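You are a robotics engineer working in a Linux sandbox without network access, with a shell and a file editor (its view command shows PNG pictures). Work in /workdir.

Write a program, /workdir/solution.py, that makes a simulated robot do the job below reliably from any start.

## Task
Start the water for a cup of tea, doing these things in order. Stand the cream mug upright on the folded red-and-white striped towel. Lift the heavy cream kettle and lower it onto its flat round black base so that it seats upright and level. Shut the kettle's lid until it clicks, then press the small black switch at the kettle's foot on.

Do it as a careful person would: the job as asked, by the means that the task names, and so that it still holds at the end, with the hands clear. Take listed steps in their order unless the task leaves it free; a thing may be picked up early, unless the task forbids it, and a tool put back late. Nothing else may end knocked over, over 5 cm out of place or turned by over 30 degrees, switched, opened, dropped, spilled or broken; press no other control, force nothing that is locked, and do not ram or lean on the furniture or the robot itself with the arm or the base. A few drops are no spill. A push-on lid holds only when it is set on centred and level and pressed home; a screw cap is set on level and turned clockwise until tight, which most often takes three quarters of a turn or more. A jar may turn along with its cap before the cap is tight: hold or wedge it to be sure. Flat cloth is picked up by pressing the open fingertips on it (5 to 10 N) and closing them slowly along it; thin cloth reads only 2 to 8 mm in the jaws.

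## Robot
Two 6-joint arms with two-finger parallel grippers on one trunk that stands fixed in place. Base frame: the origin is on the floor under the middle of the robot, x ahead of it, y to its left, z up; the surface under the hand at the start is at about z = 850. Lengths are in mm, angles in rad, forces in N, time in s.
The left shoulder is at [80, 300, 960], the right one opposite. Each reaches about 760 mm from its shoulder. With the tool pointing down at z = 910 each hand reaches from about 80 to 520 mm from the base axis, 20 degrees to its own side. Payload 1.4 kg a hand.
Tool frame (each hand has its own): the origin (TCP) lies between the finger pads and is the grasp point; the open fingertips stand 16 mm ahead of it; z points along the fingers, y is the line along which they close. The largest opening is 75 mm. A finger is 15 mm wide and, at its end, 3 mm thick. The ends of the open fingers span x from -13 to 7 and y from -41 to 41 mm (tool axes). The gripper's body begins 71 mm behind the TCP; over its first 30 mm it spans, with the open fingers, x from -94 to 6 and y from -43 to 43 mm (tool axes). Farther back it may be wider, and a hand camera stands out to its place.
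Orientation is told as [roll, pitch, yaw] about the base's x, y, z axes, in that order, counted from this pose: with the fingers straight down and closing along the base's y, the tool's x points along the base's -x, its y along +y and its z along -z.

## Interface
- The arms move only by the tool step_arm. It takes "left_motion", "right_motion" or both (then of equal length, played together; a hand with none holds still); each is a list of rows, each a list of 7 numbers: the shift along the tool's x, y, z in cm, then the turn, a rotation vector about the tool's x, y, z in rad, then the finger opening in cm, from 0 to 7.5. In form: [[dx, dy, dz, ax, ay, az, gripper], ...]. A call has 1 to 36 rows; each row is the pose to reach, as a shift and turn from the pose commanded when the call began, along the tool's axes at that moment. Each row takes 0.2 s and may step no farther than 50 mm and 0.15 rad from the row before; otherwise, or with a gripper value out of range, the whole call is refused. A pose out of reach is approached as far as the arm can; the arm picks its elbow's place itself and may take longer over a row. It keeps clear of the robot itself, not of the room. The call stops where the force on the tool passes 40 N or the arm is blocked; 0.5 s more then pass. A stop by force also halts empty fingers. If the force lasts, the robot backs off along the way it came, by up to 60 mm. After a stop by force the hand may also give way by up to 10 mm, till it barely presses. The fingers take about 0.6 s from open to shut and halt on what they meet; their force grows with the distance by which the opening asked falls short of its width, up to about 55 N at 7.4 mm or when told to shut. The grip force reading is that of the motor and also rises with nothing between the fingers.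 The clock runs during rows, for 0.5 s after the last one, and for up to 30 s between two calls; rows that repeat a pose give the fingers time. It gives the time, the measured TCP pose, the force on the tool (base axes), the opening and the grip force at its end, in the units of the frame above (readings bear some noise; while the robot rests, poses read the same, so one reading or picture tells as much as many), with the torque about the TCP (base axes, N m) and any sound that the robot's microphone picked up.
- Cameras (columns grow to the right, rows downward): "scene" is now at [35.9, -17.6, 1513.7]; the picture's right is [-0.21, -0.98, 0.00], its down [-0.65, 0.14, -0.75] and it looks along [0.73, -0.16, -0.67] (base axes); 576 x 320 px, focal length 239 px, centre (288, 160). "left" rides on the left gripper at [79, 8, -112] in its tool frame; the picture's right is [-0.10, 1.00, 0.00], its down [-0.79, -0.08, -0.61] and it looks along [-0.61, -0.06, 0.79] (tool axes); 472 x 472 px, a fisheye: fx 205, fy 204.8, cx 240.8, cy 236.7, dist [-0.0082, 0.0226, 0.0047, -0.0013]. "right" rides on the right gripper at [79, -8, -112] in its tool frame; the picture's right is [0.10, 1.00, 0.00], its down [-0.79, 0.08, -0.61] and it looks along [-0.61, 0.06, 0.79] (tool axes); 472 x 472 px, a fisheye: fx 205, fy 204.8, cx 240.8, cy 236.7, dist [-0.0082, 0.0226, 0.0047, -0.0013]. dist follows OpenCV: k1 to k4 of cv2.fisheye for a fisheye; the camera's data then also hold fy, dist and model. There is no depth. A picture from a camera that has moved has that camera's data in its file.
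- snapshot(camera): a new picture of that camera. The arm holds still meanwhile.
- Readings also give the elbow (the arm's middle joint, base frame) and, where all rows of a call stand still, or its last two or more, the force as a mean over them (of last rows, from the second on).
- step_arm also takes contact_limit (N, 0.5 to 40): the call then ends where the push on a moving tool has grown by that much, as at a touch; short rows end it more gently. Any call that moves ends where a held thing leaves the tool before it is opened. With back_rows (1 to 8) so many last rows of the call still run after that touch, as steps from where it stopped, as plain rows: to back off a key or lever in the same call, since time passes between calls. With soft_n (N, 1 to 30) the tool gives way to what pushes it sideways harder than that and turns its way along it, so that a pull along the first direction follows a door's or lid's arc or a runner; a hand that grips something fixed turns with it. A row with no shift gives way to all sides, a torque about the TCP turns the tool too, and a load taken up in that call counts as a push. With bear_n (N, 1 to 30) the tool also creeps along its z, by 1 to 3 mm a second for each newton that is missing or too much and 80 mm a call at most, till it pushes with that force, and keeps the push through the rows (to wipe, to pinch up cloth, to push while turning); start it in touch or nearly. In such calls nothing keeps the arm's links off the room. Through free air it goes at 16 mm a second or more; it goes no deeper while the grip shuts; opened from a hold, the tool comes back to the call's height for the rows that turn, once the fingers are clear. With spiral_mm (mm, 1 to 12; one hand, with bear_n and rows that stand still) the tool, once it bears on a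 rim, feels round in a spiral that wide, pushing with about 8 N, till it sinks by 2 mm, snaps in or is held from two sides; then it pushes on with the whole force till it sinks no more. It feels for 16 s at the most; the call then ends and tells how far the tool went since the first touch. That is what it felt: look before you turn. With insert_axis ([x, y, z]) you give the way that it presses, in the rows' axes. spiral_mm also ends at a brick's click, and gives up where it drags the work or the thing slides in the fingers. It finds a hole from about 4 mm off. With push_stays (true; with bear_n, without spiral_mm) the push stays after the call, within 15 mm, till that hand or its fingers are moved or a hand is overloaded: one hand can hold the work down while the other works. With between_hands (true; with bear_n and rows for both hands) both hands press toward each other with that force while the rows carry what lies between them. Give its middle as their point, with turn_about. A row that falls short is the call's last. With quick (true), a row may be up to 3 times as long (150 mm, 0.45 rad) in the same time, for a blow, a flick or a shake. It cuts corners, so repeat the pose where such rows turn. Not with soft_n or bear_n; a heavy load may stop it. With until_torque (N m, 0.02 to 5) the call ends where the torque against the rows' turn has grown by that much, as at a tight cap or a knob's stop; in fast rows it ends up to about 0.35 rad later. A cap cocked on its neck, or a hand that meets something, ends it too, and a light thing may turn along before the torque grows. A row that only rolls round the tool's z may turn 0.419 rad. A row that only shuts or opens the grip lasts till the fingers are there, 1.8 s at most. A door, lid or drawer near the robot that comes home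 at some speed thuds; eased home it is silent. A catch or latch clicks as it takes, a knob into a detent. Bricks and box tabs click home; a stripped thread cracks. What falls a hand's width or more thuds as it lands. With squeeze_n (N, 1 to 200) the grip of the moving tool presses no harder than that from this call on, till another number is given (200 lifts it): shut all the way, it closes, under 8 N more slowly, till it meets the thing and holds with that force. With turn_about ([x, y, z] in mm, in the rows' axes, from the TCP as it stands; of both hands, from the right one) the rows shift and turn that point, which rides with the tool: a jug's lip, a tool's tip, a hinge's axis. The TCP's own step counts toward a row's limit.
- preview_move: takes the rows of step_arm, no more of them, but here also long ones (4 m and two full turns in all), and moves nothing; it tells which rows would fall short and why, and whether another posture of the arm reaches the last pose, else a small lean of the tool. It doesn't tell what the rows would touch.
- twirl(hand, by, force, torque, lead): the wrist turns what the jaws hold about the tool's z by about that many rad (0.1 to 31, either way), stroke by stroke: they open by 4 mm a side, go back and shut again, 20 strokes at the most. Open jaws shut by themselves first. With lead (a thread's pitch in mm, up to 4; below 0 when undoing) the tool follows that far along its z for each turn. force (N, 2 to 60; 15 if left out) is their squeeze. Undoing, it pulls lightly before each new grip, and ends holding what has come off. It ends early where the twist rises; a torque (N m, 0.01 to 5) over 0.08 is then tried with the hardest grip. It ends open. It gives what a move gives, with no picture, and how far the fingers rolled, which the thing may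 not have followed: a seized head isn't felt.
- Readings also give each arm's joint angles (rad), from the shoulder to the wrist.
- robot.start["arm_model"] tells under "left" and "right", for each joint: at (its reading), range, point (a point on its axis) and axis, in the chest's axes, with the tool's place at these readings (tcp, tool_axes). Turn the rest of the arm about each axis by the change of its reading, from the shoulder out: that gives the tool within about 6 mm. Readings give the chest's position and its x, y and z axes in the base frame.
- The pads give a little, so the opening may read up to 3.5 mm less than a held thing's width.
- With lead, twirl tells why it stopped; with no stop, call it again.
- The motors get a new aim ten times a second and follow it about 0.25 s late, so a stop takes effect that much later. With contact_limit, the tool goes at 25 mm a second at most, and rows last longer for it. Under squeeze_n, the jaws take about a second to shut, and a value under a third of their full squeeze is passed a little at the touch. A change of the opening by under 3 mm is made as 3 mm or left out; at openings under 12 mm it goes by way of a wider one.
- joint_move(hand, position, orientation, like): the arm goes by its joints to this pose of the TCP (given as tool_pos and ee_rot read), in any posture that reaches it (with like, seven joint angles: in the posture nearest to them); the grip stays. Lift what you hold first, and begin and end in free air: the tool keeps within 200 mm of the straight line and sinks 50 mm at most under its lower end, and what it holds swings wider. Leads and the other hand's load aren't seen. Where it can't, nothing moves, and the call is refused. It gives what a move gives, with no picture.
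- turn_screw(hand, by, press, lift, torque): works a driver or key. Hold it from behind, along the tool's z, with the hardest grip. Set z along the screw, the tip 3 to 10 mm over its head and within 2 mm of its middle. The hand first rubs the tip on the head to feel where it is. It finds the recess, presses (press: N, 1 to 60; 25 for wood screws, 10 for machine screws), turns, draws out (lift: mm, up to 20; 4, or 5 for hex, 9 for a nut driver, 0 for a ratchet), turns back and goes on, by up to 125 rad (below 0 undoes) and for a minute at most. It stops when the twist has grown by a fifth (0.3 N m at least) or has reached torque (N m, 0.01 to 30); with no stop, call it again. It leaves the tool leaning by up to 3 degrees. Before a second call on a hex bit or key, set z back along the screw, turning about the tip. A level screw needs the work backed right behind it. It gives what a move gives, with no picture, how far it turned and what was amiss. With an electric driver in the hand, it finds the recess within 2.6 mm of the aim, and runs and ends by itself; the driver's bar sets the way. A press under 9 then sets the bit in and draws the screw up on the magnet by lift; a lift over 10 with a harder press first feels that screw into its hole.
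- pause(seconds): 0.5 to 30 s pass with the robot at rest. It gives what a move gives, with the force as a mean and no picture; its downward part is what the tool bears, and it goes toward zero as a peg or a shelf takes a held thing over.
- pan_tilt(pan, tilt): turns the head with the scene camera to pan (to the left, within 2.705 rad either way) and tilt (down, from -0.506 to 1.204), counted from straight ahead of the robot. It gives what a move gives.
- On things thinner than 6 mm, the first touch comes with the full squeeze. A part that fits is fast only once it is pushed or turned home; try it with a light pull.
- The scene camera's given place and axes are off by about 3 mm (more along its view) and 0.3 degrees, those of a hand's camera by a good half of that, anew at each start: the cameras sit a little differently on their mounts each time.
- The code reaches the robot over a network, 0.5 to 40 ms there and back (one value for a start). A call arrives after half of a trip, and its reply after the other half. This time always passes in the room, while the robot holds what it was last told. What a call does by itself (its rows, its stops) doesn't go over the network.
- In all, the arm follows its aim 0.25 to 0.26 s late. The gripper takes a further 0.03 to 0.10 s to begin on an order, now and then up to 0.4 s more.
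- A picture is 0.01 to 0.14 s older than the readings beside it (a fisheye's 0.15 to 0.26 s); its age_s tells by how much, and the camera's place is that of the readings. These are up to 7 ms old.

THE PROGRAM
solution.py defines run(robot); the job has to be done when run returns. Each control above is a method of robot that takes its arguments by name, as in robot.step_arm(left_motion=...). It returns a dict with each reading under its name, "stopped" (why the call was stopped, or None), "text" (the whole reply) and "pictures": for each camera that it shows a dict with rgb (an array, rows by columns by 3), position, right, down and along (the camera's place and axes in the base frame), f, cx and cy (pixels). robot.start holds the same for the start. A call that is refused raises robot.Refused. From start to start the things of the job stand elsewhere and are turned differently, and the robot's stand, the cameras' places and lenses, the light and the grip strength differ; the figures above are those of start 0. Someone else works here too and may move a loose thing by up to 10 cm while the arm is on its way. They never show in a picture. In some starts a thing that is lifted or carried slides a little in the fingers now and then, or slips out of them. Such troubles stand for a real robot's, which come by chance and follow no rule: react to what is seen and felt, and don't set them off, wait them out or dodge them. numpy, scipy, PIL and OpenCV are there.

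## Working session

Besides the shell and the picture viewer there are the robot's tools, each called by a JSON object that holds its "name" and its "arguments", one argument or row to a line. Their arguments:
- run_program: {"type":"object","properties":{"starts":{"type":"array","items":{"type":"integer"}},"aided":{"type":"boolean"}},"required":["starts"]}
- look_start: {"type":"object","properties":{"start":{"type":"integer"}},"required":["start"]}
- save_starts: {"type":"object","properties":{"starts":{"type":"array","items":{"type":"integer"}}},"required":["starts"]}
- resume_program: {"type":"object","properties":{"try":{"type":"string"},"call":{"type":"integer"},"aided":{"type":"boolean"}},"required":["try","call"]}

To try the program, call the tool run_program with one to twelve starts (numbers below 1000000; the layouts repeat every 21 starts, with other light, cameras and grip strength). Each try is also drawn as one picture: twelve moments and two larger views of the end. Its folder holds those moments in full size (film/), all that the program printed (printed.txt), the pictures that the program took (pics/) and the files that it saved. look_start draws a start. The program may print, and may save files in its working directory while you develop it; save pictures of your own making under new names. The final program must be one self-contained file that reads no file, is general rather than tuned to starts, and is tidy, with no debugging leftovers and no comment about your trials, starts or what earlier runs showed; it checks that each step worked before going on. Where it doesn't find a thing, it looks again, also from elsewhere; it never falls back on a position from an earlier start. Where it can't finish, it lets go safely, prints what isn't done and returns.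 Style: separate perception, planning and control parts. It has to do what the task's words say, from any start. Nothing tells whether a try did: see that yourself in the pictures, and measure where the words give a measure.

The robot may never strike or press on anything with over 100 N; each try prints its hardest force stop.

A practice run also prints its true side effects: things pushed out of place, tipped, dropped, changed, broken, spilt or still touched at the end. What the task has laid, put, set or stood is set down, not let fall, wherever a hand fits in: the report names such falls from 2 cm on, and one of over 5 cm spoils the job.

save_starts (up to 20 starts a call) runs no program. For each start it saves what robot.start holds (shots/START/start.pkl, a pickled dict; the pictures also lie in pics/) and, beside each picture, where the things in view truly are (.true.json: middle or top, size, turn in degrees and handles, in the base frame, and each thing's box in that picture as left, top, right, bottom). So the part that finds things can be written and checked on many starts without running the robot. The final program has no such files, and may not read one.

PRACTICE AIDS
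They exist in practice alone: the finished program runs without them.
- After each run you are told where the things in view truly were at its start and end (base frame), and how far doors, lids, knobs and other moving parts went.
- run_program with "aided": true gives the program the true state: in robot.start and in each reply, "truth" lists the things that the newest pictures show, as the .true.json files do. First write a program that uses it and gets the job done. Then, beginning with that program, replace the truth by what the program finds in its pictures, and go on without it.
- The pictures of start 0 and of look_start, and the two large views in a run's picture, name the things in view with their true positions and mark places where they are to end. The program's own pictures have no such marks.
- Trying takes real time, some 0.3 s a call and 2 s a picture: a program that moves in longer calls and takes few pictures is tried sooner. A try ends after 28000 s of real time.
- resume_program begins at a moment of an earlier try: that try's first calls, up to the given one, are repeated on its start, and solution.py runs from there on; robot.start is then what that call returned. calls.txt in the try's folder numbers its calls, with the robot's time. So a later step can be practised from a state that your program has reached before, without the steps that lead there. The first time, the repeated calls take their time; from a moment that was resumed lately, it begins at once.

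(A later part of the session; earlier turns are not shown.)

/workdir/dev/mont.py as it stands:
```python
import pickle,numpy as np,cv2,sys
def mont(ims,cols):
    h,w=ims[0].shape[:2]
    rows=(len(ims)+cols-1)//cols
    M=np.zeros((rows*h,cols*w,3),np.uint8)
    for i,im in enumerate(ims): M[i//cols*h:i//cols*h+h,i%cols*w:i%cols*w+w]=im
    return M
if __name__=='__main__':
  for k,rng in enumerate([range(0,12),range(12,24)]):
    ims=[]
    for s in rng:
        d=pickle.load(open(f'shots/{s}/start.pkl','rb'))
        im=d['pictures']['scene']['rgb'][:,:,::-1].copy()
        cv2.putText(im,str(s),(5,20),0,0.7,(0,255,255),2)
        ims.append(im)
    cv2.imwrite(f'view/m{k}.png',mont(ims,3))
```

```bash
cd /workdir && cat src/60_job* dev/spy.py
```

```text
# ======================================================================== the job

class Job:
    TRIES = 6

    def __init__(self, robot):
        self.link = Link(robot)
        self.hands = {side: Hand(self.link, side) for side in ("left", "right")}
        self.planners = {side: Planner(hand.arm) for side, hand in self.hands.items()}
        self.view = View(self.link, self.hands)
        self.held = None
        self.lid_clicked = self.switched_on = False

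    def run(self):
        steps = [("the mug stands on the towel", self.mug_is_placed, self.place_mug),
                 ("the kettle sits on its base", self.kettle_is_seated, self.seat_kettle),
                 ("the lid is shut", lambda: self.lid_clicked, self.shut_lid),
                 ("the switch is on", lambda: self.switched_on, self.switch_on)]
        self.recover()
        for k, (aim, is_done, act) in enumerate(steps):
            for attempt in range(self.TRIES + 1):
                try:
                    self.look_round()
                    if is_done():
                        print(f"Done: {aim}.")
                        break
                    if attempt < self.TRIES:
                        act()
                except Trouble as trouble:
                    print(f"Trouble before {aim}: {trouble}.")
                    self.recover()
            else:
                self.recover()
                print("Not done:", "; ".join(step[0] for step in steps[k:]) + ".")
                return

    # ---- getting about

    def other(self, hand):
        return next(h for h in self.hands.values() if h is not hand)

    def obstacles(self, *left_out):
        return [thing.distance for thing in self.view.others(*left_out)]

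    def travel(self, hand, pose, opening=None):
        opening = hand.opening if opening is None else opening
        route = self.planners[hand.side].route(hand.aim, pose, opening, [*self.obstacles(), self.other(hand).obstacle()])
        if route is None:
            raise Trouble(f"the {hand.side} hand has no clear way")
        hand.opening = opening
        hand.follow(route)

    def rest(self):
        for side, hand in self.hands.items():
            pose = self.planners[side].rest_pose()
            if gap(hand.aim, pose)[0] > 40:
                self.travel(hand, pose)

    def recover(self):
        """Set down what is held, and draw each low hand back along its fingers and up."""
        for hand in self.hands.values():
            for _ in range(2):
                try:
                    self.withdraw(hand)
                    break
                except Trouble as trouble:
                    print(f"Trouble in withdrawing: {trouble}.")

    def withdraw(self, hand):
        if self.held and self.held.hand is hand:
            self.abandon()
        if hand.force.any():
            hand.follow([hand.aim], force=np.zeros(3))
        pose = hand.aim
        if pose[2, 3] < COUNTER_Z + 190 or -pose[2, 2] < 0.7:
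            back = shifted(pose, 25 * Z - 70 * pose[:3, 2] * (1, 1, 0.5))
            hand.follow([back, shifted(back, max(0, COUNTER_Z + 170 - back[2, 3]) * Z)], 15.0)

    def look_round(self):
        """Find all four things with the arms out of the way; look from elsewhere for those that are missing."""
        self.rest()
        for pan, tilt in ((0, 0), (0.35, -0.1), (-0.35, 0.1)):
            if np.abs(np.subtract(self.link.readings["head pan, tilt"], (pan, View.HEAD_TILT + tilt))).max() > 0.02:
                self.link.call("pan_tilt", pan=pan, tilt=View.HEAD_TILT + tilt)
            self.view.overview = self.view.head_picture()
            self.view.survey(self.view.overview)
            if len(self.view.things) == 4:
                return
        for hand in self.hands.values():
            self.travel(hand, self.planners[hand.side].watch_pose([np.array([650.0, 0, COUNTER_Z])]), 75.0)
            picture = self.view.align(hand) or self.view.hand_picture(hand, spread_of(0, 0, 0, 0))
            self.view.survey(picture)
            self.rest()
            if len(self.view.things) == 4:
                return
        raise Trouble("no picture shows the " + " or the ".join({*SUPPORTS, *SUPPORTS.values()} - {*self.view.things}))

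    def approach(self, hand, name, stations, opening):
        """Go to each station (given in the thing's frame) in turn, and correct there by the hand's camera."""
        thing = self.view[name]
        self.travel(hand, thing.pose @ stations[0], opening)
        for k, station in enumerate(stations):
            if k:
                hand.settle(thing.pose @ station, 4.0)
            spread = spread_of(4, 4, 1.2, 1.2) if k else spread_of(8, 11, 2.5, 2.5)
            if not self.view.align(hand, name, spread):
                raise Trouble(f"the {hand.side} hand's camera doesn't show the {name} where it was")

    # ---- moving a thing

    def plan(self, name, goals, goal_costs):
        thing, view = self.view[name], self.view
        stopovers = stopovers_for(thing, view.others(name),
                                  lambda spot, radius: is_bare(view.overview, spot, radius, view.outlined()))
        move = plan_move(self.planners, thing, goals, goal_costs, stopovers, self.obstacles(name))
        if move is None:
            raise Trouble(f"no hand can take the {name} to the {SUPPORTS[name]}")
        return self.hands[move[0]], move[1], move[2]

    def pick_up(self, hand, name, grip):
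        thing = self.view[name]
        self.approach(hand, name, grip.stations[:2], grip.opening)
        hand.settle(thing.pose @ grip.stations[1], 4.0)
        hand.settle(thing.pose @ grip.stations[2], 3.5, 6.0)
        if not self.view.align(hand, name, spread_of(2.5, 2.5, 0.6, 0.8)):
            raise Trouble(f"the {name} is not between the fingers")
        if gap(hand.pose, thing.pose @ grip.stations[2])[0] > 4:
            hand.settle(thing.pose @ grip.stations[2], 3.0, 6.0)
        hand.set_opening(0.0)
        self.held = Held(hand, thing, grip)
        self.check_hold(spread_of(4, 1, 0.5, 5))
        hand.point = to_world(self.held.in_hand, thing.shape.MASS_CENTRE)
        hand.follow([hand.pose], force=0.8 * thing.shape.WEIGHT * Z)
        raised = shifted(upright(*thing.position, yaw_of(thing.pose)), 20 * Z)
        hand.follow([raised @ inverse(self.held.in_hand)], 4.0, thing.shape.WEIGHT * Z)
        hand.learn()
        self.bring(raised, 5.0)

    def check_hold(self, spread=spread_of(3, 3, 2, 2.5)):
        """Check that the thing is still in the fingers, and see how it sits there."""
        held = self.held
        held.thing.pose = held.hand.pose @ held.in_hand
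        if not held.grip.widths[0] <= held.hand.width <= held.grip.widths[1]:
            raise Trouble(f"the fingers are {held.hand.width} mm apart, so they don't hold the {held.thing.name}")
        if self.view.find_in_hand(held.hand, held.thing, spread):
            held.in_hand = inverse(held.hand.pose) @ held.thing.pose
        held.thing.pose = held.hand.pose @ held.in_hand

    def bring(self, pose, tolerance):
        held = self.held
        held.hand.settle(pose @ inverse(held.in_hand), tolerance, 5.0)
        held.thing.pose = held.hand.pose @ held.in_hand

    def carry(self, goal):
        held, view = self.held, self.view
        tall = [*self.obstacles(held.thing.name, "towel", "base"), self.other(held.hand).obstacle()]
        path = self.planners[held.hand.side].carry(held.thing, goal, held.in_hand, tall, [view["towel"], view["base"]])
        if path is None:
            raise Trouble(f"there is no clear way for the {held.thing.name}")
        held.hand.follow(path, 12.0)
        self.bring(path[-1] @ held.in_hand, 5.0)

    def set_down(self, goal):
        """Lower the thing until it bears, and hand its weight over."""
        held = self.held
        pose = shifted(goal, -4 * Z) @ inverse(held.in_hand)
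        held.hand.follow([pose], 2.5)
        held.hand.follow([pose], force=np.zeros(3))
        held.thing.pose = goal

    def let_go(self):
        held, self.held = self.held, None
        hand, stations = held.hand, held.grip.stations
        hand.error, hand.bias, hand.friction = held.unloaded
        hand.set_opening(held.grip.opening)
        hand.follow([hand.pose @ inverse(stations[2]) @ stations[1]], 6.0)
        hand.follow([held.thing.pose @ stations[0]], 15.0)

    def abandon(self):
        """Put the held thing back where it stood, if it is still in the fingers, and let go."""
        held = self.held
        try:
            if held.hand.force.any():
                self.check_hold()
                self.carry(held.home)
                self.set_down(held.home)
        finally:
            held.hand.follow([held.hand.aim], force=np.zeros(3))
            self.let_go()

    # ---- the four steps

    def mug_is_placed(self):
        return self.view["towel"].distance(self.view["mug"].position[None] * (1, 1, 0) + (COUNTER_Z + 8) * Z)[0] < 0 and \
            np.abs(to_local(self.view["towel"].pose, self.view["mug"].position)[:2]).max() < 34

    def place_mug(self):
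        view, turns = self.view, np.arange(-90, 91, 15) * DEG
        mug, towel = view["mug"], view["towel"]
        hand, grip, goal = self.plan("mug", [upright(*towel.position[:2], COUNTER_Z + Towel.SEAT, yaw_of(mug.pose) + turned)
                                             for turned in turns], (turns / 1.5) ** 2)
        self.pick_up(hand, "mug", grip)
        for _ in range(3):
            self.check_hold()
            self.carry(goal)
            if goal[2, 3] == COUNTER_Z:
                break
            pictures = [view.head_picture(), view.hand_picture(hand, spread_of(0, 0, 0, 0))]
            found = find_towel(pictures, view.outlined(), view["towel"])
            if found is None:
                raise Trouble("the towel is not seen under the mug")
            if np.linalg.norm(found.position - view["towel"].position) < 25:
                break
            view.things["towel"], goal = found, upright(*found.position[:2], goal[2, 3], yaw_of(goal))
        self.check_hold()
        self.bring(shifted(goal, 14 * Z), 4.0)
        self.set_down(goal)
        self.let_go()

    def kettle_is_seated(self):
        kettle, base = self.view["kettle"], self.view["base"]
        return np.linalg.norm(kettle.position - base.position - Base.SEAT * Z) < 7.5

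    def ease_of_working(self, kettle):
        """The cost of shutting the lid and pressing the switch, each with the better hand."""
        return sum(self.best_plan(plan, kettle)[0] for plan in (Planner.lid_push, Planner.switch_press))

    def best_plan(self, plan, kettle):
        plans = [(*found, self.hands[side]) for side, planner in self.planners.items()
                 if (found := plan(planner, kettle, self.obstacles("kettle")))]
        return min(plans, key=lambda found: found[0], default=(np.inf, None, None))

    def watch(self, hand):
        """Set this hand's camera to look at the kettle and the base from the side."""
        spots = [self.view[name].position for name in ("kettle", "base")]
        self.travel(hand, self.planners[hand.side].watch_pose(spots), 75.0)
        if not self.view.align(hand, "kettle"):
            raise Trouble(f"the {hand.side} hand's camera doesn't show the kettle where it was")

    def track_kettle(self):
        """See where the held kettle truly is, and whether the base is still there."""
        held, view = self.held, self.view
        self.check_hold()
        picture, kettle_seen, base_seen = view.track("kettle", self.other(held.hand))
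        if not kettle_seen:
            raise Trouble("the pictures don't show the kettle in the hand")
        held.hand.is_truly_at(held.thing.pose @ inverse(held.in_hand))
        if not base_seen:
            base = find_thing(picture, "base", view.others("base"))
            if base is None:
                raise Trouble("the base is no longer seen")
            view.things["base"] = base

    def seat_kettle(self):
        view, kettle = self.view, self.view["kettle"]

        def seat(yaw):
            return upright(*view["base"].position + Base.SEAT * Z, yaw)

        goals = [seat(yaw) for yaw in np.arange(-255, -44, 15) * DEG]
        hand, grip, goal = self.plan("kettle", goals, [self.ease_of_working(kettle.at(goal)) / 2 for goal in goals])
        self.watch(self.other(hand))
        self.pick_up(hand, "kettle", grip)
        self.track_kettle()
        if goal[2, 3] == COUNTER_Z:
            self.carry(goal)
            self.track_kettle()
        else:
            for _ in range(8):
                goal = seat(yaw_of(goal))
                distance, angle = gap(kettle.pose, shifted(goal, 15 * Z))
                if distance > 30:
                    self.carry(goal)
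                elif np.hypot(*(kettle.position - goal[:3, 3])[:2]) > 2.5 or lean_of(kettle.pose) > 1.3 * DEG or distance > 6:
                    self.bring(shifted(goal, 15 * Z), 1.8)
                else:
                    break
                self.track_kettle()
        self.set_down(goal)
        self.let_go()
        view.track("kettle", self.other(hand))
        kettle.pose = upright(*kettle.position[:2], goal[2, 3], yaw_of(kettle.pose))

    def shut_lid(self):
        kettle = self.view["kettle"]
        _, path, hand = self.best_plan(Planner.lid_push, kettle)
        if hand is None:
            raise Trouble("no hand reaches the lid")
        path = inverse(kettle.pose) @ path
        self.approach(hand, "kettle", path[:1], 0.0)
        hand.settle(kettle.pose @ path[1], 4.0)
        self.link.heard("click")
        hand.follow(kettle.pose @ path[2:-2], 8.0)
        hand.settle(shifted(kettle.pose @ path[-2], 14 * Z), 3.0)
        kettle.shape.lid = 0.0
        self.lid_clicked = self.link.heard("click") or hand.press(kettle.pose @ path[-2], -Z, np.arange(2.0, 33, 2.5))
        hand.follow([kettle.pose @ path[-1]], 10.0)
        self.withdraw(hand)
        if not self.lid_clicked:
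            raise Trouble("the lid did not click")

    def switch_on(self):
        kettle = self.view["kettle"]
        _, path, hand = self.best_plan(Planner.switch_press, kettle)
        if hand is None:
            raise Trouble("no hand reaches the switch")
        path = inverse(kettle.pose) @ path
        self.approach(hand, "kettle", path[:3], 0.0)
        hand.settle(kettle.pose @ path[2], 2.0)
        self.link.heard("click")
        clicked = hand.press(kettle.pose @ path[3], -Z, np.r_[np.arange(1.0, 10), np.arange(10, 27, 2)])
        hand.follow(kettle.pose @ path[[1, 0]], 10.0)
        kettle.shape.switch = Kettle.SWITCH_TRAVEL * clicked
        picture = self.view.align(hand, "kettle", spread_of(4, 4, 1.2, 1.2))
        self.switched_on = bool(picture) and lamp_is_lit(picture, kettle)
        if not self.switched_on:
            raise Trouble("the switch's lamp is not lit")


class Held:
    """A thing in a hand: how it sits there, where it came from, and how the hand was set before."""

    def __init__(self, hand, thing, grip):
        self.hand, self.thing, self.grip, self.home = hand, thing, grip, thing.pose
        self.in_hand = inverse(hand.pose) @ thing.pose
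        self.unloaded = hand.error, hand.bias, hand.friction


def run(robot):
    Job(robot).run()


# ---------------- development logging
import sys,time,traceback
np.set_printoptions(suppress=True,precision=1,linewidth=200)
_LOG=open('trace.txt','w');_T={};_SEEN=set();_N=[0]
def _f(step): return f"{step[:3].round(1)}{np.degrees(step[3:]).round(1)}"
def _p(*a): _LOG.write(' '.join(map(str,a))+'\n');_LOG.flush()
_print=print
def print(*a): _print(*a);_p('##',*a)
def _who():
    return '>'.join([f.name for f in traceback.extract_stack()[:-2] if f.name[0] not in '_<' and f.name not in('run','call','send','snapshot','main')][-4:])
def _tr():
    o=[]
    for n in('mug','kettle'):
        t=_T.get(n)
        if t: c=np.array(t['centre'])-polar(19. if n=='mug' else 31.5,t['yaw']*DEG);o.append(f"{n[0]}({c[0]:.0f},{c[1]:.0f},{t['foot_top_z'][0]:.0f} y{t['yaw']:.0f} t{t['tilt']})")
    for n in('kettle base','folded tea towel'):
        if n in _T:o.append(f"{n.split()[-1][0]}({_T[n]['centre'][0]:.0f},{_T[n]['centre'][1]:.0f})")
    for n in('kettle lid','kettle switch'):
        if n in _T:o.append(f"{_T[n]['now']:.0f}")
    return ' '.join(o)
_call=Link.call;LAG=False
def _spy(self,name,**a):
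    r=_call(self,name,**a);_N[0]+=1
    for t in r.get('truth',[]):
        if 'centre' in t:_T[t['name']]=t
    if name=='step_arm':
        side=list(a)[0].split('_')[0];h=_J.hands[side]
        odd=[l for l in r['text'].split('\n') if not l.startswith(('left_','right_','chest','head pan','time_s','left joints','right joints','truth','stops so far'))]
        odd=[l[:60] for l in odd]
        _p(f"{_N[0]} {r['time_s']:.0f}s {side[0]}{len(a[side+'_motion'])} {_who()} p={h.pose[:3,3].round()} off={_f(difference(h.aim,h.pose))} F={h.force[2]:.1f} w={h.width}",*odd,_tr())
        if LAG or r['stopped']:
            row=a[side+'_motion'][-1];c=h.command@make_pose(np.array(row[:3])*10,turn(np.array(row[3:6])))
            _p('      lag',np.round(gap(c,h.read_pose)[0]),round(gap(c,h.read_pose)[1]/DEG),np.degrees(h.arm.joints(c)-h.arm.joints(h.read_pose)),'q',np.degrees(h.arm.joints(h.read_pose)).round(),'F',r[side+'_contact_force'],r[side+'_ft_torque'])
    return r
Link.call=_spy
def _pose(t): return f"{t.name}({t.position[0]:.0f},{t.position[1]:.0f},{t.position[2]:.0f} y{yaw_of(t.pose)/DEG:.0f} t{lean_of(t.pose)/DEG:.1f})"
def _wrap(cls,name,after):
    old=getattr(cls,name)
    def _w(self,*a,**k):
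        r=old(self,*a,**k);after(self,r,*a,**k);return r
    setattr(cls,name,_w)
_PICS=[];_pi=Picture.__init__
def _pinit(self,*a,**k): _pi(self,*a,**k);_PICS.append(self);self.n=_N[0];del _PICS[:-3]
Picture.__init__=_pinit
def _sup(p,T): return ' '.join(f"{t.name[0]}{c.matches()}/{len(c)}" for t,c in zip(T,contours_of(p,T)) if len(c))
def _draw(pic,things):
    im=(255*(pic.rgb[:,:,::-1]/255)**.7);im[pic.clear==0]*=(1,.75,.75);im=np.ascontiguousarray(im.astype(np.uint8))
    for c in contours_of(pic,things):
        if len(c):
            o,f=c.find_edges(2.5)
            for q,k in zip(c.pixels,f&(abs(o)<=1.3)):
                x,y=np.rint(q).astype(int);im[max(y,0):y+2,max(x,0):x+2]=(0,255,0) if k else (255,0,255)
    cv2.imwrite(f'fit{pic.n:03d}.jpg',im)
    return _sup(pic,things)
_wrap(View,'survey',lambda v,r,p:_p(_N[0],'  survey',*map(_pose,v.things.values()),_draw(p,v.outlined()),'|',_tr()))
_wrap(View,'align',lambda v,r,h,*a,**k:_p(_N[0],'  align',h.side,bool(r),'err',_f(h.error),_pose(v[a[0]]) if a else '',_draw(_PICS[-1],v.outlined()),'|',_tr()))
_wrap(View,'find_in_hand',lambda v,r,h,t,s:_p(_N[0],'  inhand',r,_pose(t),'slide',_f(difference(h.pose@_J.held.in_hand,t.pose)),_draw(_PICS[-1],[t]),'|',_tr()))
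_wrap(View,'track',lambda v,r,n,w:_p(_N[0],'  track',r[1:],_pose(v[n]),_pose(v['base']),_draw(_PICS[-2],v.outlined()),';',_draw(_PICS[-1],v.outlined()),'|',_tr()))
_wrap(Job,'plan',lambda j,r,n,*a:_p('  plan',n,r[0].side,'tilt',round(np.degrees(np.arccos(-r[1].stations[2][2,2]))),'phi',round(bearing(-r[1].stations[2][:3,2])/DEG),'goal',r[2][:3,3].round(),round(yaw_of(r[2])/DEG)))
def run(robot):
    global _J
    _J=Job(robot);t=time.process_time()
    try:_J.run()
    finally:_print(f'cpu {time.process_time()-t:.0f}s')
```

```bash
cd /workdir && cat src/30_picture* src/35_finding*
```

```text
# ======================================================================== perception
# A spread is the expected error of a pose: x, y, z in mm, then turns about x, y, z.

def spread_of(across, up, lean, yaw):
    return np.array([across, across, up, lean * DEG, lean * DEG, yaw * DEG]) + 1e-6


def camera_pose(data):
    axes = np.array([data["right"], data["down"], data["along"]]).T
    return make_pose(data["position"], Rotation.from_matrix(axes).as_matrix())


class Picture:
    """One camera picture, with the camera's estimated pose and the pixels that the robot leaves clear."""
    DIRECTIONS = 12

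    def __init__(self, data, pose, spread, pivot=None):
        self.data, self.pose, self.spread = data, pose, spread
        self.pivot = pose[:3, 3] if pivot is None else pivot
        self.rgb = np.asarray(data["rgb"], np.float32)
        green, blue = self.rgb[..., 1], self.rgb[..., 2]
        self.cream = cv2.GaussianBlur(np.maximum(green + 0.8 * (green - blue), 0), (0, 0), 0.7)
        self.clear = np.zeros(green.shape, np.uint8)
        self.clear[2:-2, 2:-2] = 1
        if "dist" in data:
            v, u = np.indices(green.shape)
            self.clear[np.hypot(u - data["cx"], v - data["cy"]) > 0.48 * len(green)] = 0
        self._edge_distances = None

    @property
    def eye(self):
        return self.pose[:3, 3]

    def project(self, points):
        local, data = to_local(self.pose, points), self.data
        if "dist" in data:
            off_axis = np.maximum(np.hypot(local[..., 0], local[..., 1]), 1e-9)
            angle = np.arctan2(off_axis, local[..., 2])
            square = np.minimum(angle, 1.6) ** 2
            scale = angle * (1 + square * np.polyval(data["dist"][::-1], square)) / off_axis
        else:
            scale = 1 / np.maximum(local[..., 2], 1.0)
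        return local[..., :2] * scale[..., None] * (data["f"], data.get("fy", data["f"])) + (data["cx"], data["cy"])

    def lookup(self, image, pixels):
        """The image's nearest values; those of its border stand for all that lies outside."""
        u, v = (np.clip(np.rint(pixels[..., k]), 0, image.shape[1 - k] - 1).astype(int) for k in (0, 1))
        return image[v, u]

    def cover(self, points, margin=0):
        """Mark the convex hull of these points as hidden."""
        hull = cv2.convexHull(np.rint(np.clip(self.project(points), -2000, 2000)).astype(np.int32))
        cv2.fillConvexPoly(self.clear, hull, 0)
        if margin:
            cv2.polylines(self.clear, [hull], True, 0, 2 * margin)

    def cover_balls(self, balls):
        """Mark these balls (centre, radius) as hidden."""
        for centre, radius in zip(balls[:, :3], balls[:, 3]):
            ray = unit(centre - self.eye)
            if ray @ self.pose[:3, 2] > 0.35 and np.linalg.norm(centre - self.eye) > 1.5 * radius:
                across = unit(np.cross(ray, self.pose[:3, 1]))
                self.cover(centre + polar(radius, np.arange(10) * np.pi / 5)[:, :2] @ [across, np.cross(ray, across)])

    def shows(self, points, hiders):
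        """Which points are in view. Each ray is followed to the eye, in strides as long as the room round it."""
        seen = self.lookup(self.clear, self.project(points)) > 0
        ray, length = unit(self.eye - points), np.linalg.norm(self.eye - points, axis=1)
        gone = np.full(len(points), 7.0)
        for _ in range(14):
            going = np.flatnonzero(seen & (gone < length))
            if not len(going) or not hiders:
                break
            room = np.min([t.distance(points[going] + gone[going, None] * ray[going]) for t in hiders], axis=0)
            seen[going] = room > -1.2
            gone[going] += np.maximum(room, 0.35 * gone[going].clip(10, 40))
        return seen

    def edge_distances(self):
        """For each direction of falling brightness, each pixel's distance to such an edge."""
        if self._edge_distances is None:
            level = np.log(self.cream + 25)
            fall = [(-500 * cv2.Sobel(level, cv2.CV_32F, *order)).astype(np.int16) for order in ((1, 0), (0, 1))]
            edges = (cv2.Canny(*fall, 90, 200, L2gradient=True) > 0) & (self.clear > 0)
            direction = np.arctan2(fall[1], fall[0])
            self._edge_distances = np.stack([
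                cv2.distanceTransform(np.uint8(~(edges & (np.cos(direction - a) > 0.88))), cv2.DIST_L2, 3)
                for a in 2 * np.pi * np.arange(self.DIRECTIONS) / self.DIRECTIONS], -1)
        return self._edge_distances


class Contour:
    """The part of a thing's outline that a picture should show."""

    def __init__(self, picture, thing, others=(), whole=False):
        """With whole, it is all of the outline that doesn't depend on the thing's turn, hidden or not."""
        rows = thing.outline(picture.eye, round_only=whole)
        if not whole:
            rows = rows[picture.shows(rows[:, :3], [thing, *others])]
        self.picture, self.points, self.shades = picture, rows[:, :3], rows[:, 9]
        self.pixels = picture.project(self.points)
        self.slopes = np.stack([picture.project(self.points + axis) - self.pixels for axis in (X, Y, Z)], -1)
        across = unit(np.einsum("nij,nj->ni", self.slopes, rows[:, 3:6]))[:, ::-1] * (1, -1)
        self.normals = across * np.sign(np.einsum("ni,nij,nj->n", across, self.slopes, rows[:, 6:9]))[:, None]

    def __len__(self):
        return len(self.points)

    def jacobian(self, pivot):
        """How far each edge moves outward, in pixels, for a small step of the thing about the pivot."""
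        gradient = np.einsum("ni,nij->nj", self.normals, self.slopes)
        return np.c_[gradient, np.cross(self.points - pivot, gradient)]

    def nearness(self, steps, pivot, tolerance):
        """For each step of the thing, and each of its points: 1 on a fitting edge, 0 far from any, 0.4 if hidden."""
        spins = Rotation.from_rotvec(steps[:, 3:]).as_matrix()
        pixels = self.picture.project((self.points - pivot) @ spins.transpose(0, 2, 1) + pivot + steps[:, None, :3])
        maps = self.picture.edge_distances()
        u, v = (np.clip(np.rint(pixels[..., k]), 0, maps.shape[1 - k] - 1).astype(int) for k in (0, 1))
        direction = np.rint(bearing(self.normals * self.shades[:, None]) * maps.shape[2] / (2 * np.pi)).astype(int)
        near = 1 / (1 + (maps[v, u, direction % maps.shape[2]] / tolerance) ** 2)
        return np.where(self.picture.clear[v, u] > 0, near, 0.4)

    def find_edges(self, reach):
        """The offset of the best edge within reach along each normal, and whether there is one."""
        offsets = np.arange(-reach - 1, reach + 1.01, 0.25)
        probes = self.pixels[:, None] + offsets[:, None] * self.normals[:, None]
        level = map_coordinates(self.picture.cream, [probes[..., 1], probes[..., 0]], order=1, mode="nearest")
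        fall = (level[:, :-8] - level[:, 8:]) * self.shades[:, None]
        contrast = np.minimum(fall / (level[:, :-8] + level[:, 8:] + 30), 0.25)[:, 1:-1]
        offsets = offsets[5:-5]
        peaks = (fall[:, 1:-1] >= fall[:, :-2]) & (fall[:, 1:-1] > fall[:, 2:])
        merit = np.where(peaks, contrast * np.exp(-0.5 * (offsets / reach) ** 2), 0)
        return offsets[merit.argmax(1)], merit.max(1) > 0.03

    def matches(self):
        """How many of the points lie on an edge of the right kind."""
        offsets, found = self.find_edges(2.5)
        return int((found & (np.abs(offsets) <= 1.3)).sum())

    def support(self):
        return self.matches() / max(len(self), 1)


def contours_of(picture, things, hiders=()):
    everything = [*things, *hiders]
    return [Contour(picture, thing, [t for t in everything if t is not thing]) for thing in things]


def search_step(contours, pivot, spread, widest, tries=2000):
    """The rigid step within the spread that best lays the contours on edges, by annealed sampling."""
    contours = [c for c in contours if len(c)]
    if not contours:
        return np.zeros(6)
    random = np.random.default_rng(0)
    jacobian = np.concatenate([c.jacobian(pivot) for c in contours])
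    stiffness = jacobian.T @ jacobian / len(jacobian)
    steps = np.r_[np.zeros((1, 6)), random.normal(size=(tries, 6)) * spread]
    for tolerance in np.geomspace(widest, 1.2, 6):
        merit = sum(c.nearness(steps, pivot, tolerance).sum(1) for c in contours) / len(jacobian)
        best = steps[np.argsort(0.004 * ((steps / spread) ** 2).sum(1) - merit)[:40]]
        scatter = np.linalg.cholesky(np.linalg.inv(stiffness / (0.45 * tolerance) ** 2 + np.diag(4 / spread ** 2)))
        steps = np.r_[best, np.repeat(best, 15, 0) + random.normal(size=(600, 6)) @ scatter.T]
    return best[0]


def search_thing(pictures, thing, spread, widest, hiders=(), whole=False):
    """Move the thing to where the pictures show it."""
    contours = [Contour(picture, thing, hiders, whole) for picture in pictures]
    thing.pose = displaced(thing.pose, search_step(contours, thing.position, spread, widest))


def search_camera(picture, things, hiders=()):
    """Move the picture's camera to where it shows the things as they stand."""
    step = search_step(contours_of(picture, things, hiders), picture.pivot, picture.spread, 7.0, tries=3000)
    picture.pose = inverse(displaced(np.eye(4), step, picture.pivot)) @ picture.pose


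def refine(pictures, things, spreads, hiders=(), reaches=(4, 3, 2, 2), priors=None):
    """Fit the poses of things and cameras together to the edges, each held to its prior by its spread."""
    movers = [*things, *pictures]
    priors = priors or [m.pose for m in movers]
    firmness = 1 / np.concatenate([*spreads, *(p.spread for p in pictures)]) ** 2
    for reach in reaches:
        pivots = [t.position for t in things] + [p.pivot for p in pictures]
        blocks, offsets = [], []
        for k, picture in enumerate(pictures, len(things)):
            for i, contour in enumerate(contours_of(picture, things, hiders)):
                offset, found = contour.find_edges(reach)
                block = np.zeros((len(contour), 6 * len(movers)))
                block[:, 6 * i:6 * i + 6] = contour.jacobian(pivots[i])
                block[:, 6 * k:6 * k + 6] = -contour.jacobian(pivots[k])
                blocks.append(block[found])
                offsets.append(offset[found])
        jacobian, offsets = np.concatenate(blocks), np.concatenate(offsets)
        gone = np.concatenate([difference(shifted(np.eye(4), pivot), m.pose @ inverse(prior) @ shifted(np.eye(4), pivot))
                               for m, prior, pivot in zip(movers, priors, pivots)])
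        step = np.zeros(len(firmness))
        for _ in range(6):
            weights = 2 / (1 + ((offsets - jacobian @ step) / (0.35 * reach)) ** 2)
            step = np.linalg.solve(jacobian.T @ (jacobian * weights[:, None]) + np.diag(firmness),
                                   jacobian.T @ (weights * offsets) - firmness * gone)
        for mover, part, pivot in zip(movers, step.reshape(-1, 6), pivots):
            mover.pose = displaced(mover.pose, part, pivot)


WORKTOP = np.array([(330.0, -720.0), (900.0, 720.0)])  # corners of the area that is searched
SHAPES = {"kettle": Kettle, "mug": Mug, "base": Base}
SUPPORTS = {"mug": "towel", "kettle": "base"}


def likely_places(picture, thing, count):
    """The spots on the counter where the thing's round outline lies best on edges."""
    tile = np.stack(np.meshgrid(*[np.arange(-56.0, 57, 8)] * 2), -1).reshape(-1, 2)
    steps = np.c_[tile, np.zeros((len(tile), 4))]
    spots, merits = [], []
    for x in np.arange(WORKTOP[0, 0] + 60, WORKTOP[1, 0], 120):
        for y in np.arange(WORKTOP[0, 1] + 60, WORKTOP[1, 1], 120):
            contour = Contour(picture, thing.at(upright(x, y, COUNTER_Z)), whole=True)
            spots.append(tile + (x, y))
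            merits.append(contour.nearness(steps, np.array([x, y, COUNTER_Z]), 2.0).mean(1))
    spots, merits, best = np.concatenate(spots), np.concatenate(merits), []
    for _ in range(count):
        best.append(spots[merits.argmax()])
        merits = np.where(np.linalg.norm(spots - best[-1], axis=1) < 40, 0, merits)
    return best


def counter_level(picture):
    points = np.stack(np.meshgrid(np.arange(450, 800, 25), np.arange(-500, 500, 25), COUNTER_Z), -1).reshape(-1, 3)
    levels = picture.lookup(picture.cream, picture.project(points[picture.shows(points, [])]))
    return np.median(levels if len(levels) else picture.cream)


def is_bare(picture, spot, radius, hiders):
    """Whether all that the picture shows within the radius of this spot looks like the grey counter."""
    points = (spot + polar(np.linspace(0.2, 1, 5)[:, None] * radius, np.arange(20) * np.pi / 10)).reshape(-1, 3)
    pixels = picture.project(points[picture.shows(points + 3 * Z, hiders)])
    level, colour = picture.lookup(picture.cream, pixels) / counter_level(picture), picture.lookup(picture.rgb, pixels)
    colour = colour / np.median(picture.rgb, axis=(0, 1))
    return np.sum((level < 0.45) | (level > 1.5) | (colour[:, 0] > 1.3 * colour[:, 2])) < 8


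def has_its_shade(picture, thing, hiders):
    """Whether the thing's body shows as bright or as dark as it should, compared with the counter."""
    shape, facing = thing.shape, bearing(picture.eye - thing.position)
    angles, shares = (a.ravel() for a in np.meshgrid(np.linspace(-1, 1, 9), np.linspace(0.3, 0.9, 5)))
    if shape.SHADE == BRIGHT:
        body = thing.position + polar(0.85 * shape.RADIUS, facing + angles, shares * shape.HEIGHT)
    else:
        body = thing.position + polar(0.9 * shape.RADIUS * shares, 2.8 * angles, shape.HEIGHT)
    levels = picture.lookup(picture.cream, picture.project(body[picture.shows(body, hiders)])) / counter_level(picture)
    return len(levels) >= 8 and (np.median(levels) > 1.05 if shape.SHADE == BRIGHT else np.percentile(levels, 85) < 0.55)


def face_handle(picture, thing, hiders):
    """Turn the thing about its axis to where the picture shows its handle."""
    def merit(yaw):
        contour = Contour(picture, thing.at(upright(*thing.position, yaw)), hiders)
        return (contour.nearness(np.zeros((1, 6)), thing.position, 1.5) - 0.5).sum()

    thing.pose = upright(*thing.position, max(np.arange(0, 360, 6) * DEG, key=merit))


def is_shown(picture, thing, hiders=(), least=0.6):
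    """True or False; None if too little of the thing is in view to tell."""
    contour = Contour(picture, thing, hiders)
    return contour.support() >= least if len(contour) >= 20 else None


def find_thing(picture, name, others):
    """Search the counter for the mug, the kettle or the base; None if the picture doesn't show it."""
    best, best_merit = None, 0
    template = Thing(name, SHAPES[name](), np.eye(4))
    for spot in likely_places(picture, template, 5):
        thing = template.at(upright(*spot, COUNTER_Z))
        stand_on_support(picture, thing, others)
        if not has_its_shade(picture, thing, others):
            continue
        search_thing([picture], thing, spread_of(6, 0, 0, 0), 2.5, others, whole=True)
        if name != "base":
            face_handle(picture, thing, others)
        refine([picture], [thing], [spread_of(5, 0, 0, 6)], others, reaches=(3, 2, 2))
        contour = Contour(picture, thing, others)
        merit = contour.matches() - 0.7 * len(contour)
        if len(contour) >= 25 and merit > best_merit:
            best, best_merit = thing, merit
    return best


def stand_on_support(picture, thing, others):
    """Slide the mug or the kettle along its line of sight up onto the towel or the base, if that lies there."""
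    for support in others:
        if SUPPORTS.get(thing.name) == support.name:
            ray = picture.eye - thing.position
            raised = shifted(thing.pose, ray * (COUNTER_Z + support.shape.SEAT - thing.position[2]) / ray[2])
            if support.distance(raised[None, :3, 3] - 8 * Z)[0] < 0:
                thing.pose = raised


def towel_evidence(picture, points, hiders):
    """For a grid of points: which are in view, which show striped cloth, and which its white stripes."""
    pixels = picture.project(points)
    colour = cv2.remap(picture.rgb, pixels.astype(np.float32), None, cv2.INTER_LINEAR)
    seen = picture.lookup(picture.clear, pixels) > 0
    if not seen.any():
        return seen, seen, seen
    colour /= np.median(picture.rgb[picture.clear > 0], axis=0) + 1
    red = seen & (colour[..., 0] > 1.6 * colour[..., 1:].max(-1)) & (colour[..., 0] > 0.3)
    cloth = cv2.morphologyEx(np.uint8(red), cv2.MORPH_CLOSE, np.ones((9, 9), np.uint8)) > 0
    near = cv2.dilate(np.uint8(red), np.ones((41, 41), np.uint8)) > 0
    seen[near] = picture.shows(points[near], hiders)
    return seen, cloth & seen, cloth & seen & ~red & (colour.min(-1) > 0.7)


def find_towel(pictures, hiders, expected=None):
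    """Search the counter, seen from above, for a square of red and white stripes."""
    cell = 4.0
    x, y = np.meshgrid(*(np.arange(low, high, cell) for low, high in WORKTOP.T), indexing="ij")
    points = np.stack([x, y, np.full(x.shape, COUNTER_Z + 0.6 * Towel.HEIGHT)], -1)
    seen, cloth, white = np.any([towel_evidence(picture, points, hiders) for picture in pictures], axis=0)
    evidence = 1.6 * cloth - 0.6 * seen
    pull = 0 if expected is None else np.minimum(np.linalg.norm(points - expected.position, axis=-1), 100) / 2000
    offsets = np.stack(np.meshgrid(*[np.arange(-36, 37) * cell] * 2, [0], indexing="ij"), -1)[:, :, 0]
    best, best_merit = None, 0.3
    for yaw in np.arange(0, 90, 7.5) * DEG:
        out = np.abs(offsets @ turn(yaw * Z)).max(-1) - Towel.SIDE / 2
        inside, rim = np.float32(out < 0), np.float32((out > 0) & (out < 24))
        sums = [cv2.filter2D(np.float32(image), -1, kernel / inside.sum(), borderType=cv2.BORDER_CONSTANT)
                for image, kernel in ((evidence, inside), (cloth, rim), (white, inside))]
        merit = (sums[0] - sums[1] - pull) * (sums[2] > 0.12 * sums[0])
        at = np.unravel_index(merit.argmax(), merit.shape)
        if merit[at] > best_merit:
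            best, best_merit = Thing("towel", Towel(), upright(x[at], y[at], COUNTER_Z, yaw)), merit[at]
    return best


def lamp_is_lit(picture, kettle):
    """Whether the switch glows blue, as it does while the kettle heats."""
    frame = kettle.pose @ kettle.shape.switch_frame()
    patch = np.stack(np.meshgrid(np.arange(24, 56), np.arange(-14, 15), 1), -1).reshape(-1, 3)
    colour = picture.lookup(picture.rgb, picture.project(to_world(frame, patch)))
    colour /= np.median(picture.rgb[picture.clear > 0], axis=0) + 1
    return np.mean(colour[:, 2] > 1.35 * colour[:, 0] + 0.08) > 0.06
```

```bash
cd /workdir && cat dev/e10.py; cat dev/t_plan.py; cat dev/lib.py; ls runs runs/013* ; cat shots/4/*scene*.true.json 2>/dev/null | head -c 2500; ls shots/4
```

```text
def run(robot):
    global _J,LAG
    _J=J=Job(robot);J.recover();J.rest();h=J.hands['right'];LAG=True
    for x,tilt,steps in((680,45,[8,12,14,16,18,20,22,24,26,28,30,32,34]),(520,20,[10,16,20,24,28,32,36])):
        P=aimed((x,-270,852),0,tilt*DEG)@make_pose(-Gripper.TIP)
        h.opening=0;h.follow([shifted(P,80*Z)]);h.follow([shifted(P,25*Z)],8);h.follow([P],4);h.point=Gripper.TIP
        try:
            for f in steps:h.follow([P],5,-f*Z)
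            h.follow([P],5,0*Z)
        except Trouble as t:print(t)
        h.follow([shifted(P,80*Z)],8)
from lib import *
def desc(A,P):
    q=np.degrees(A.joints(P));return f"h{bearing(P[:3,2])/DEG:.0f} t{np.degrees(np.arccos(-P[2,2])):.0f} el{q[2]:.0f} wy{q[4]:.0f}"
for s in map(int,sys.argv[1:]):
    st=pickle.load(open(f'shots/{s}/start.pkl','rb'));T,tw,ty,_=start_truth(s);t0=time.time();out=f'{s:2d} '
    P={k:Planner(ArmModel(st,k)) for k in('left','right')};m,k,b=T['mug'],T['kettle'],T['base'];towel=Thing('towel',Towel(),upright(*tw[:2],850,ty))
    x0=m.position[0]-5;bare=lambda p,r:p[0]>x0
    yaws=np.arange(-90,91,15)*DEG
    for i in range(3):
        r=plan_move(P,m,[upright(*tw[:2],867,yaw_of(m.pose)+y) for y in yaws],(yaws/1.5)**2,stopovers_for(m,[k,b,towel],bare),[k.distance,b.distance,towel.distance])
        if not r: out+='M NONE';break
        c=P[r[0]].carry(m,r[2],inverse(r[1].stations[-1]),[k.distance],[b,towel])
        out+=f"M{r[0][0]} {desc(P[r[0]].arm,m.pose@r[1].stations[-1])} {'' if c is not None else 'NOCARRY'}";m=m.at(r[2])
        if m.position[2]>860:break
        out+=f"{m.position[:2].round()} "
    m=m.at(upright(*tw[:2],867));R=P['right'];yaws=np.arange(-240,-59,15)*DEG;goals=[upright(*b.position[:2],867,y) for y in yaws];ex=[]
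    for g in goals:
        ex.append(sum(min((f(p,k.at(g),[b.distance]) or [np.inf])[0] for p in P.values()) for f in(Planner.lid_push,Planner.switch_press))/2)
    for i in range(3):
        r=plan_move(P,k,goals,ex,stopovers_for(k,[m,b,towel],bare),[m.distance,b.distance,towel.distance])
        if not r: out+='K NONE';break
        G=r[1].stations[-1];A=P[r[0]].arm;c=P[r[0]].carry(k,r[2],inverse(G),[m.distance],[b,towel])
        out+=f"|K{r[0][0]} phi{bearing(-G[:3,2])/DEG:.0f} {desc(A,k.pose@G)} > y{yaw_of(r[2])/DEG:.0f} {desc(A,r[2]@G)} {'' if c is not None else 'NOCARRY'}";k=k.at(r[2])
        if k.position[2]>860:
            a=R.lid_push(k,[]);w=R.switch_press(k,[b.distance]);out+=f"|L {a[0]:.1f} {desc(R.arm,a[1][-2])}|S "+(f"{w[0]:.1f} {desc(R.arm,w[1][-1])}" if w else 'left');break
    print(out,f'{time.time()-t0:.0f}s')
import glob,json,pickle,time,sys,os,re
sys.path.insert(0,'/workdir/dev')
from mont import mont
exec(compile(''.join(open(f).read() for f in sorted(glob.glob('/workdir/src/*.py'))),'all','exec'))
def load(f):
    d=json.load(open(f[:-4]+'.json'));d['rgb']=cv2.imread(f)[:,:,::-1].copy()
    for k in('position','right','down','along','dist'):
        if k in d:d[k]=np.array(d[k])
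    return d
def truth_things(tr):
    T={}
    for t in tr:
        n=t['name']
        if 'centre' not in t: continue
        c=np.array(t['centre']);y=t.get('yaw',0)*DEG
        if n=='mug':T['mug']=Thing('mug',Mug(),upright(*(c-polar(19.,y))[:2],t['foot_top_z'][0],y))
        if n=='kettle':T['kettle']=Thing('kettle',Kettle(),upright(*(c-polar(31.5,y))[:2],t['foot_top_z'][0],y))
        if n=='kettle base':T['base']=Thing('base',Base(),upright(c[0],c[1],850.,0))
    return T
def start_truth(s):
    tr=[]
    for c in('scene','left','right'):tr+=json.load(open(f'/workdir/shots/{s%21}/pics/000_{c}.true.json'))['things']
    T=truth_things(tr);tw=[t for t in tr if 'towel' in t['name']][0]
    return T,np.array(tw['centre']),tw['yaw']*DEG,tr
def draw(pic,things,sc=1.5,hiders=()):
    im=(255*(pic.rgb[:,:,::-1]/255)**.7);im[pic.clear==0]*=(1,.75,.75);im=cv2.resize(im.astype(np.uint8),None,fx=sc,fy=sc,interpolation=cv2.INTER_CUBIC)
    for c in contours_of(pic,things,hiders):
        if not len(c):continue
        o,f=c.find_edges(2.5)
        for q,k in zip(c.pixels,f&(abs(o)<=1.3)):
            x,y=np.rint((q+.5)*sc-.5).astype(int);im[max(y,0):y+2,max(x,0):x+2]=(0,255,0) if k else (255,0,255)
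    return np.ascontiguousarray(im[::-1,::-1]) if 'dist' in pic.data else im
def mount_of(st,side):
    tool=make_pose(st[side+'_tool_pos'],Rotation.from_euler('xyz',st[side+'_ee_rot']).as_matrix()@FINGERS_DOWN)
    return inverse(tool)@camera_pose(st['pictures'][side])
np.set_printoptions(suppress=True,precision=1,linewidth=200)
def fmt(step): return f"{step[:3].round(1)} {np.degrees(step[3:]).round(1)}"
runs:
002_start1
004_start0
005_start0
006_start0
007_start0
008_start0
009_start0
010_start0
011_start0
012_start0
013_start4
014_start1

runs/013_start4:
calls.txt
film
film.png
fit006.jpg
fit008.jpg
fit010.jpg
fit013.jpg
fit015.jpg
fit019.jpg
fit024.jpg
fit032.jpg
fit033.jpg
fit035.jpg
fit037.jpg
fit039.jpg
fit042.jpg
fit044.jpg
fit048.jpg
fit049.jpg
fit050.jpg
fit060.jpg
fit062.jpg
fit064.jpg
fit068.jpg
fit073.jpg
fit075.jpg
fit086.jpg
fit088.jpg
fit090.jpg
fit094.jpg
fit099.jpg
fit101.jpg
fit112.jpg
fit114.jpg
fit116.jpg
fit121.jpg
fit130.jpg
fit136.jpg
fit147.jpg
fit149.jpg
fit151.jpg
fit156.jpg
fit165.jpg
fit167.jpg
fit178.jpg
fit180.jpg
fit182.jpg
fit184.jpg
fit190.jpg
fit192.jpg
fit203.jpg
pics
printed.txt
solution.py
trace.txt
pics
start.pkl
```

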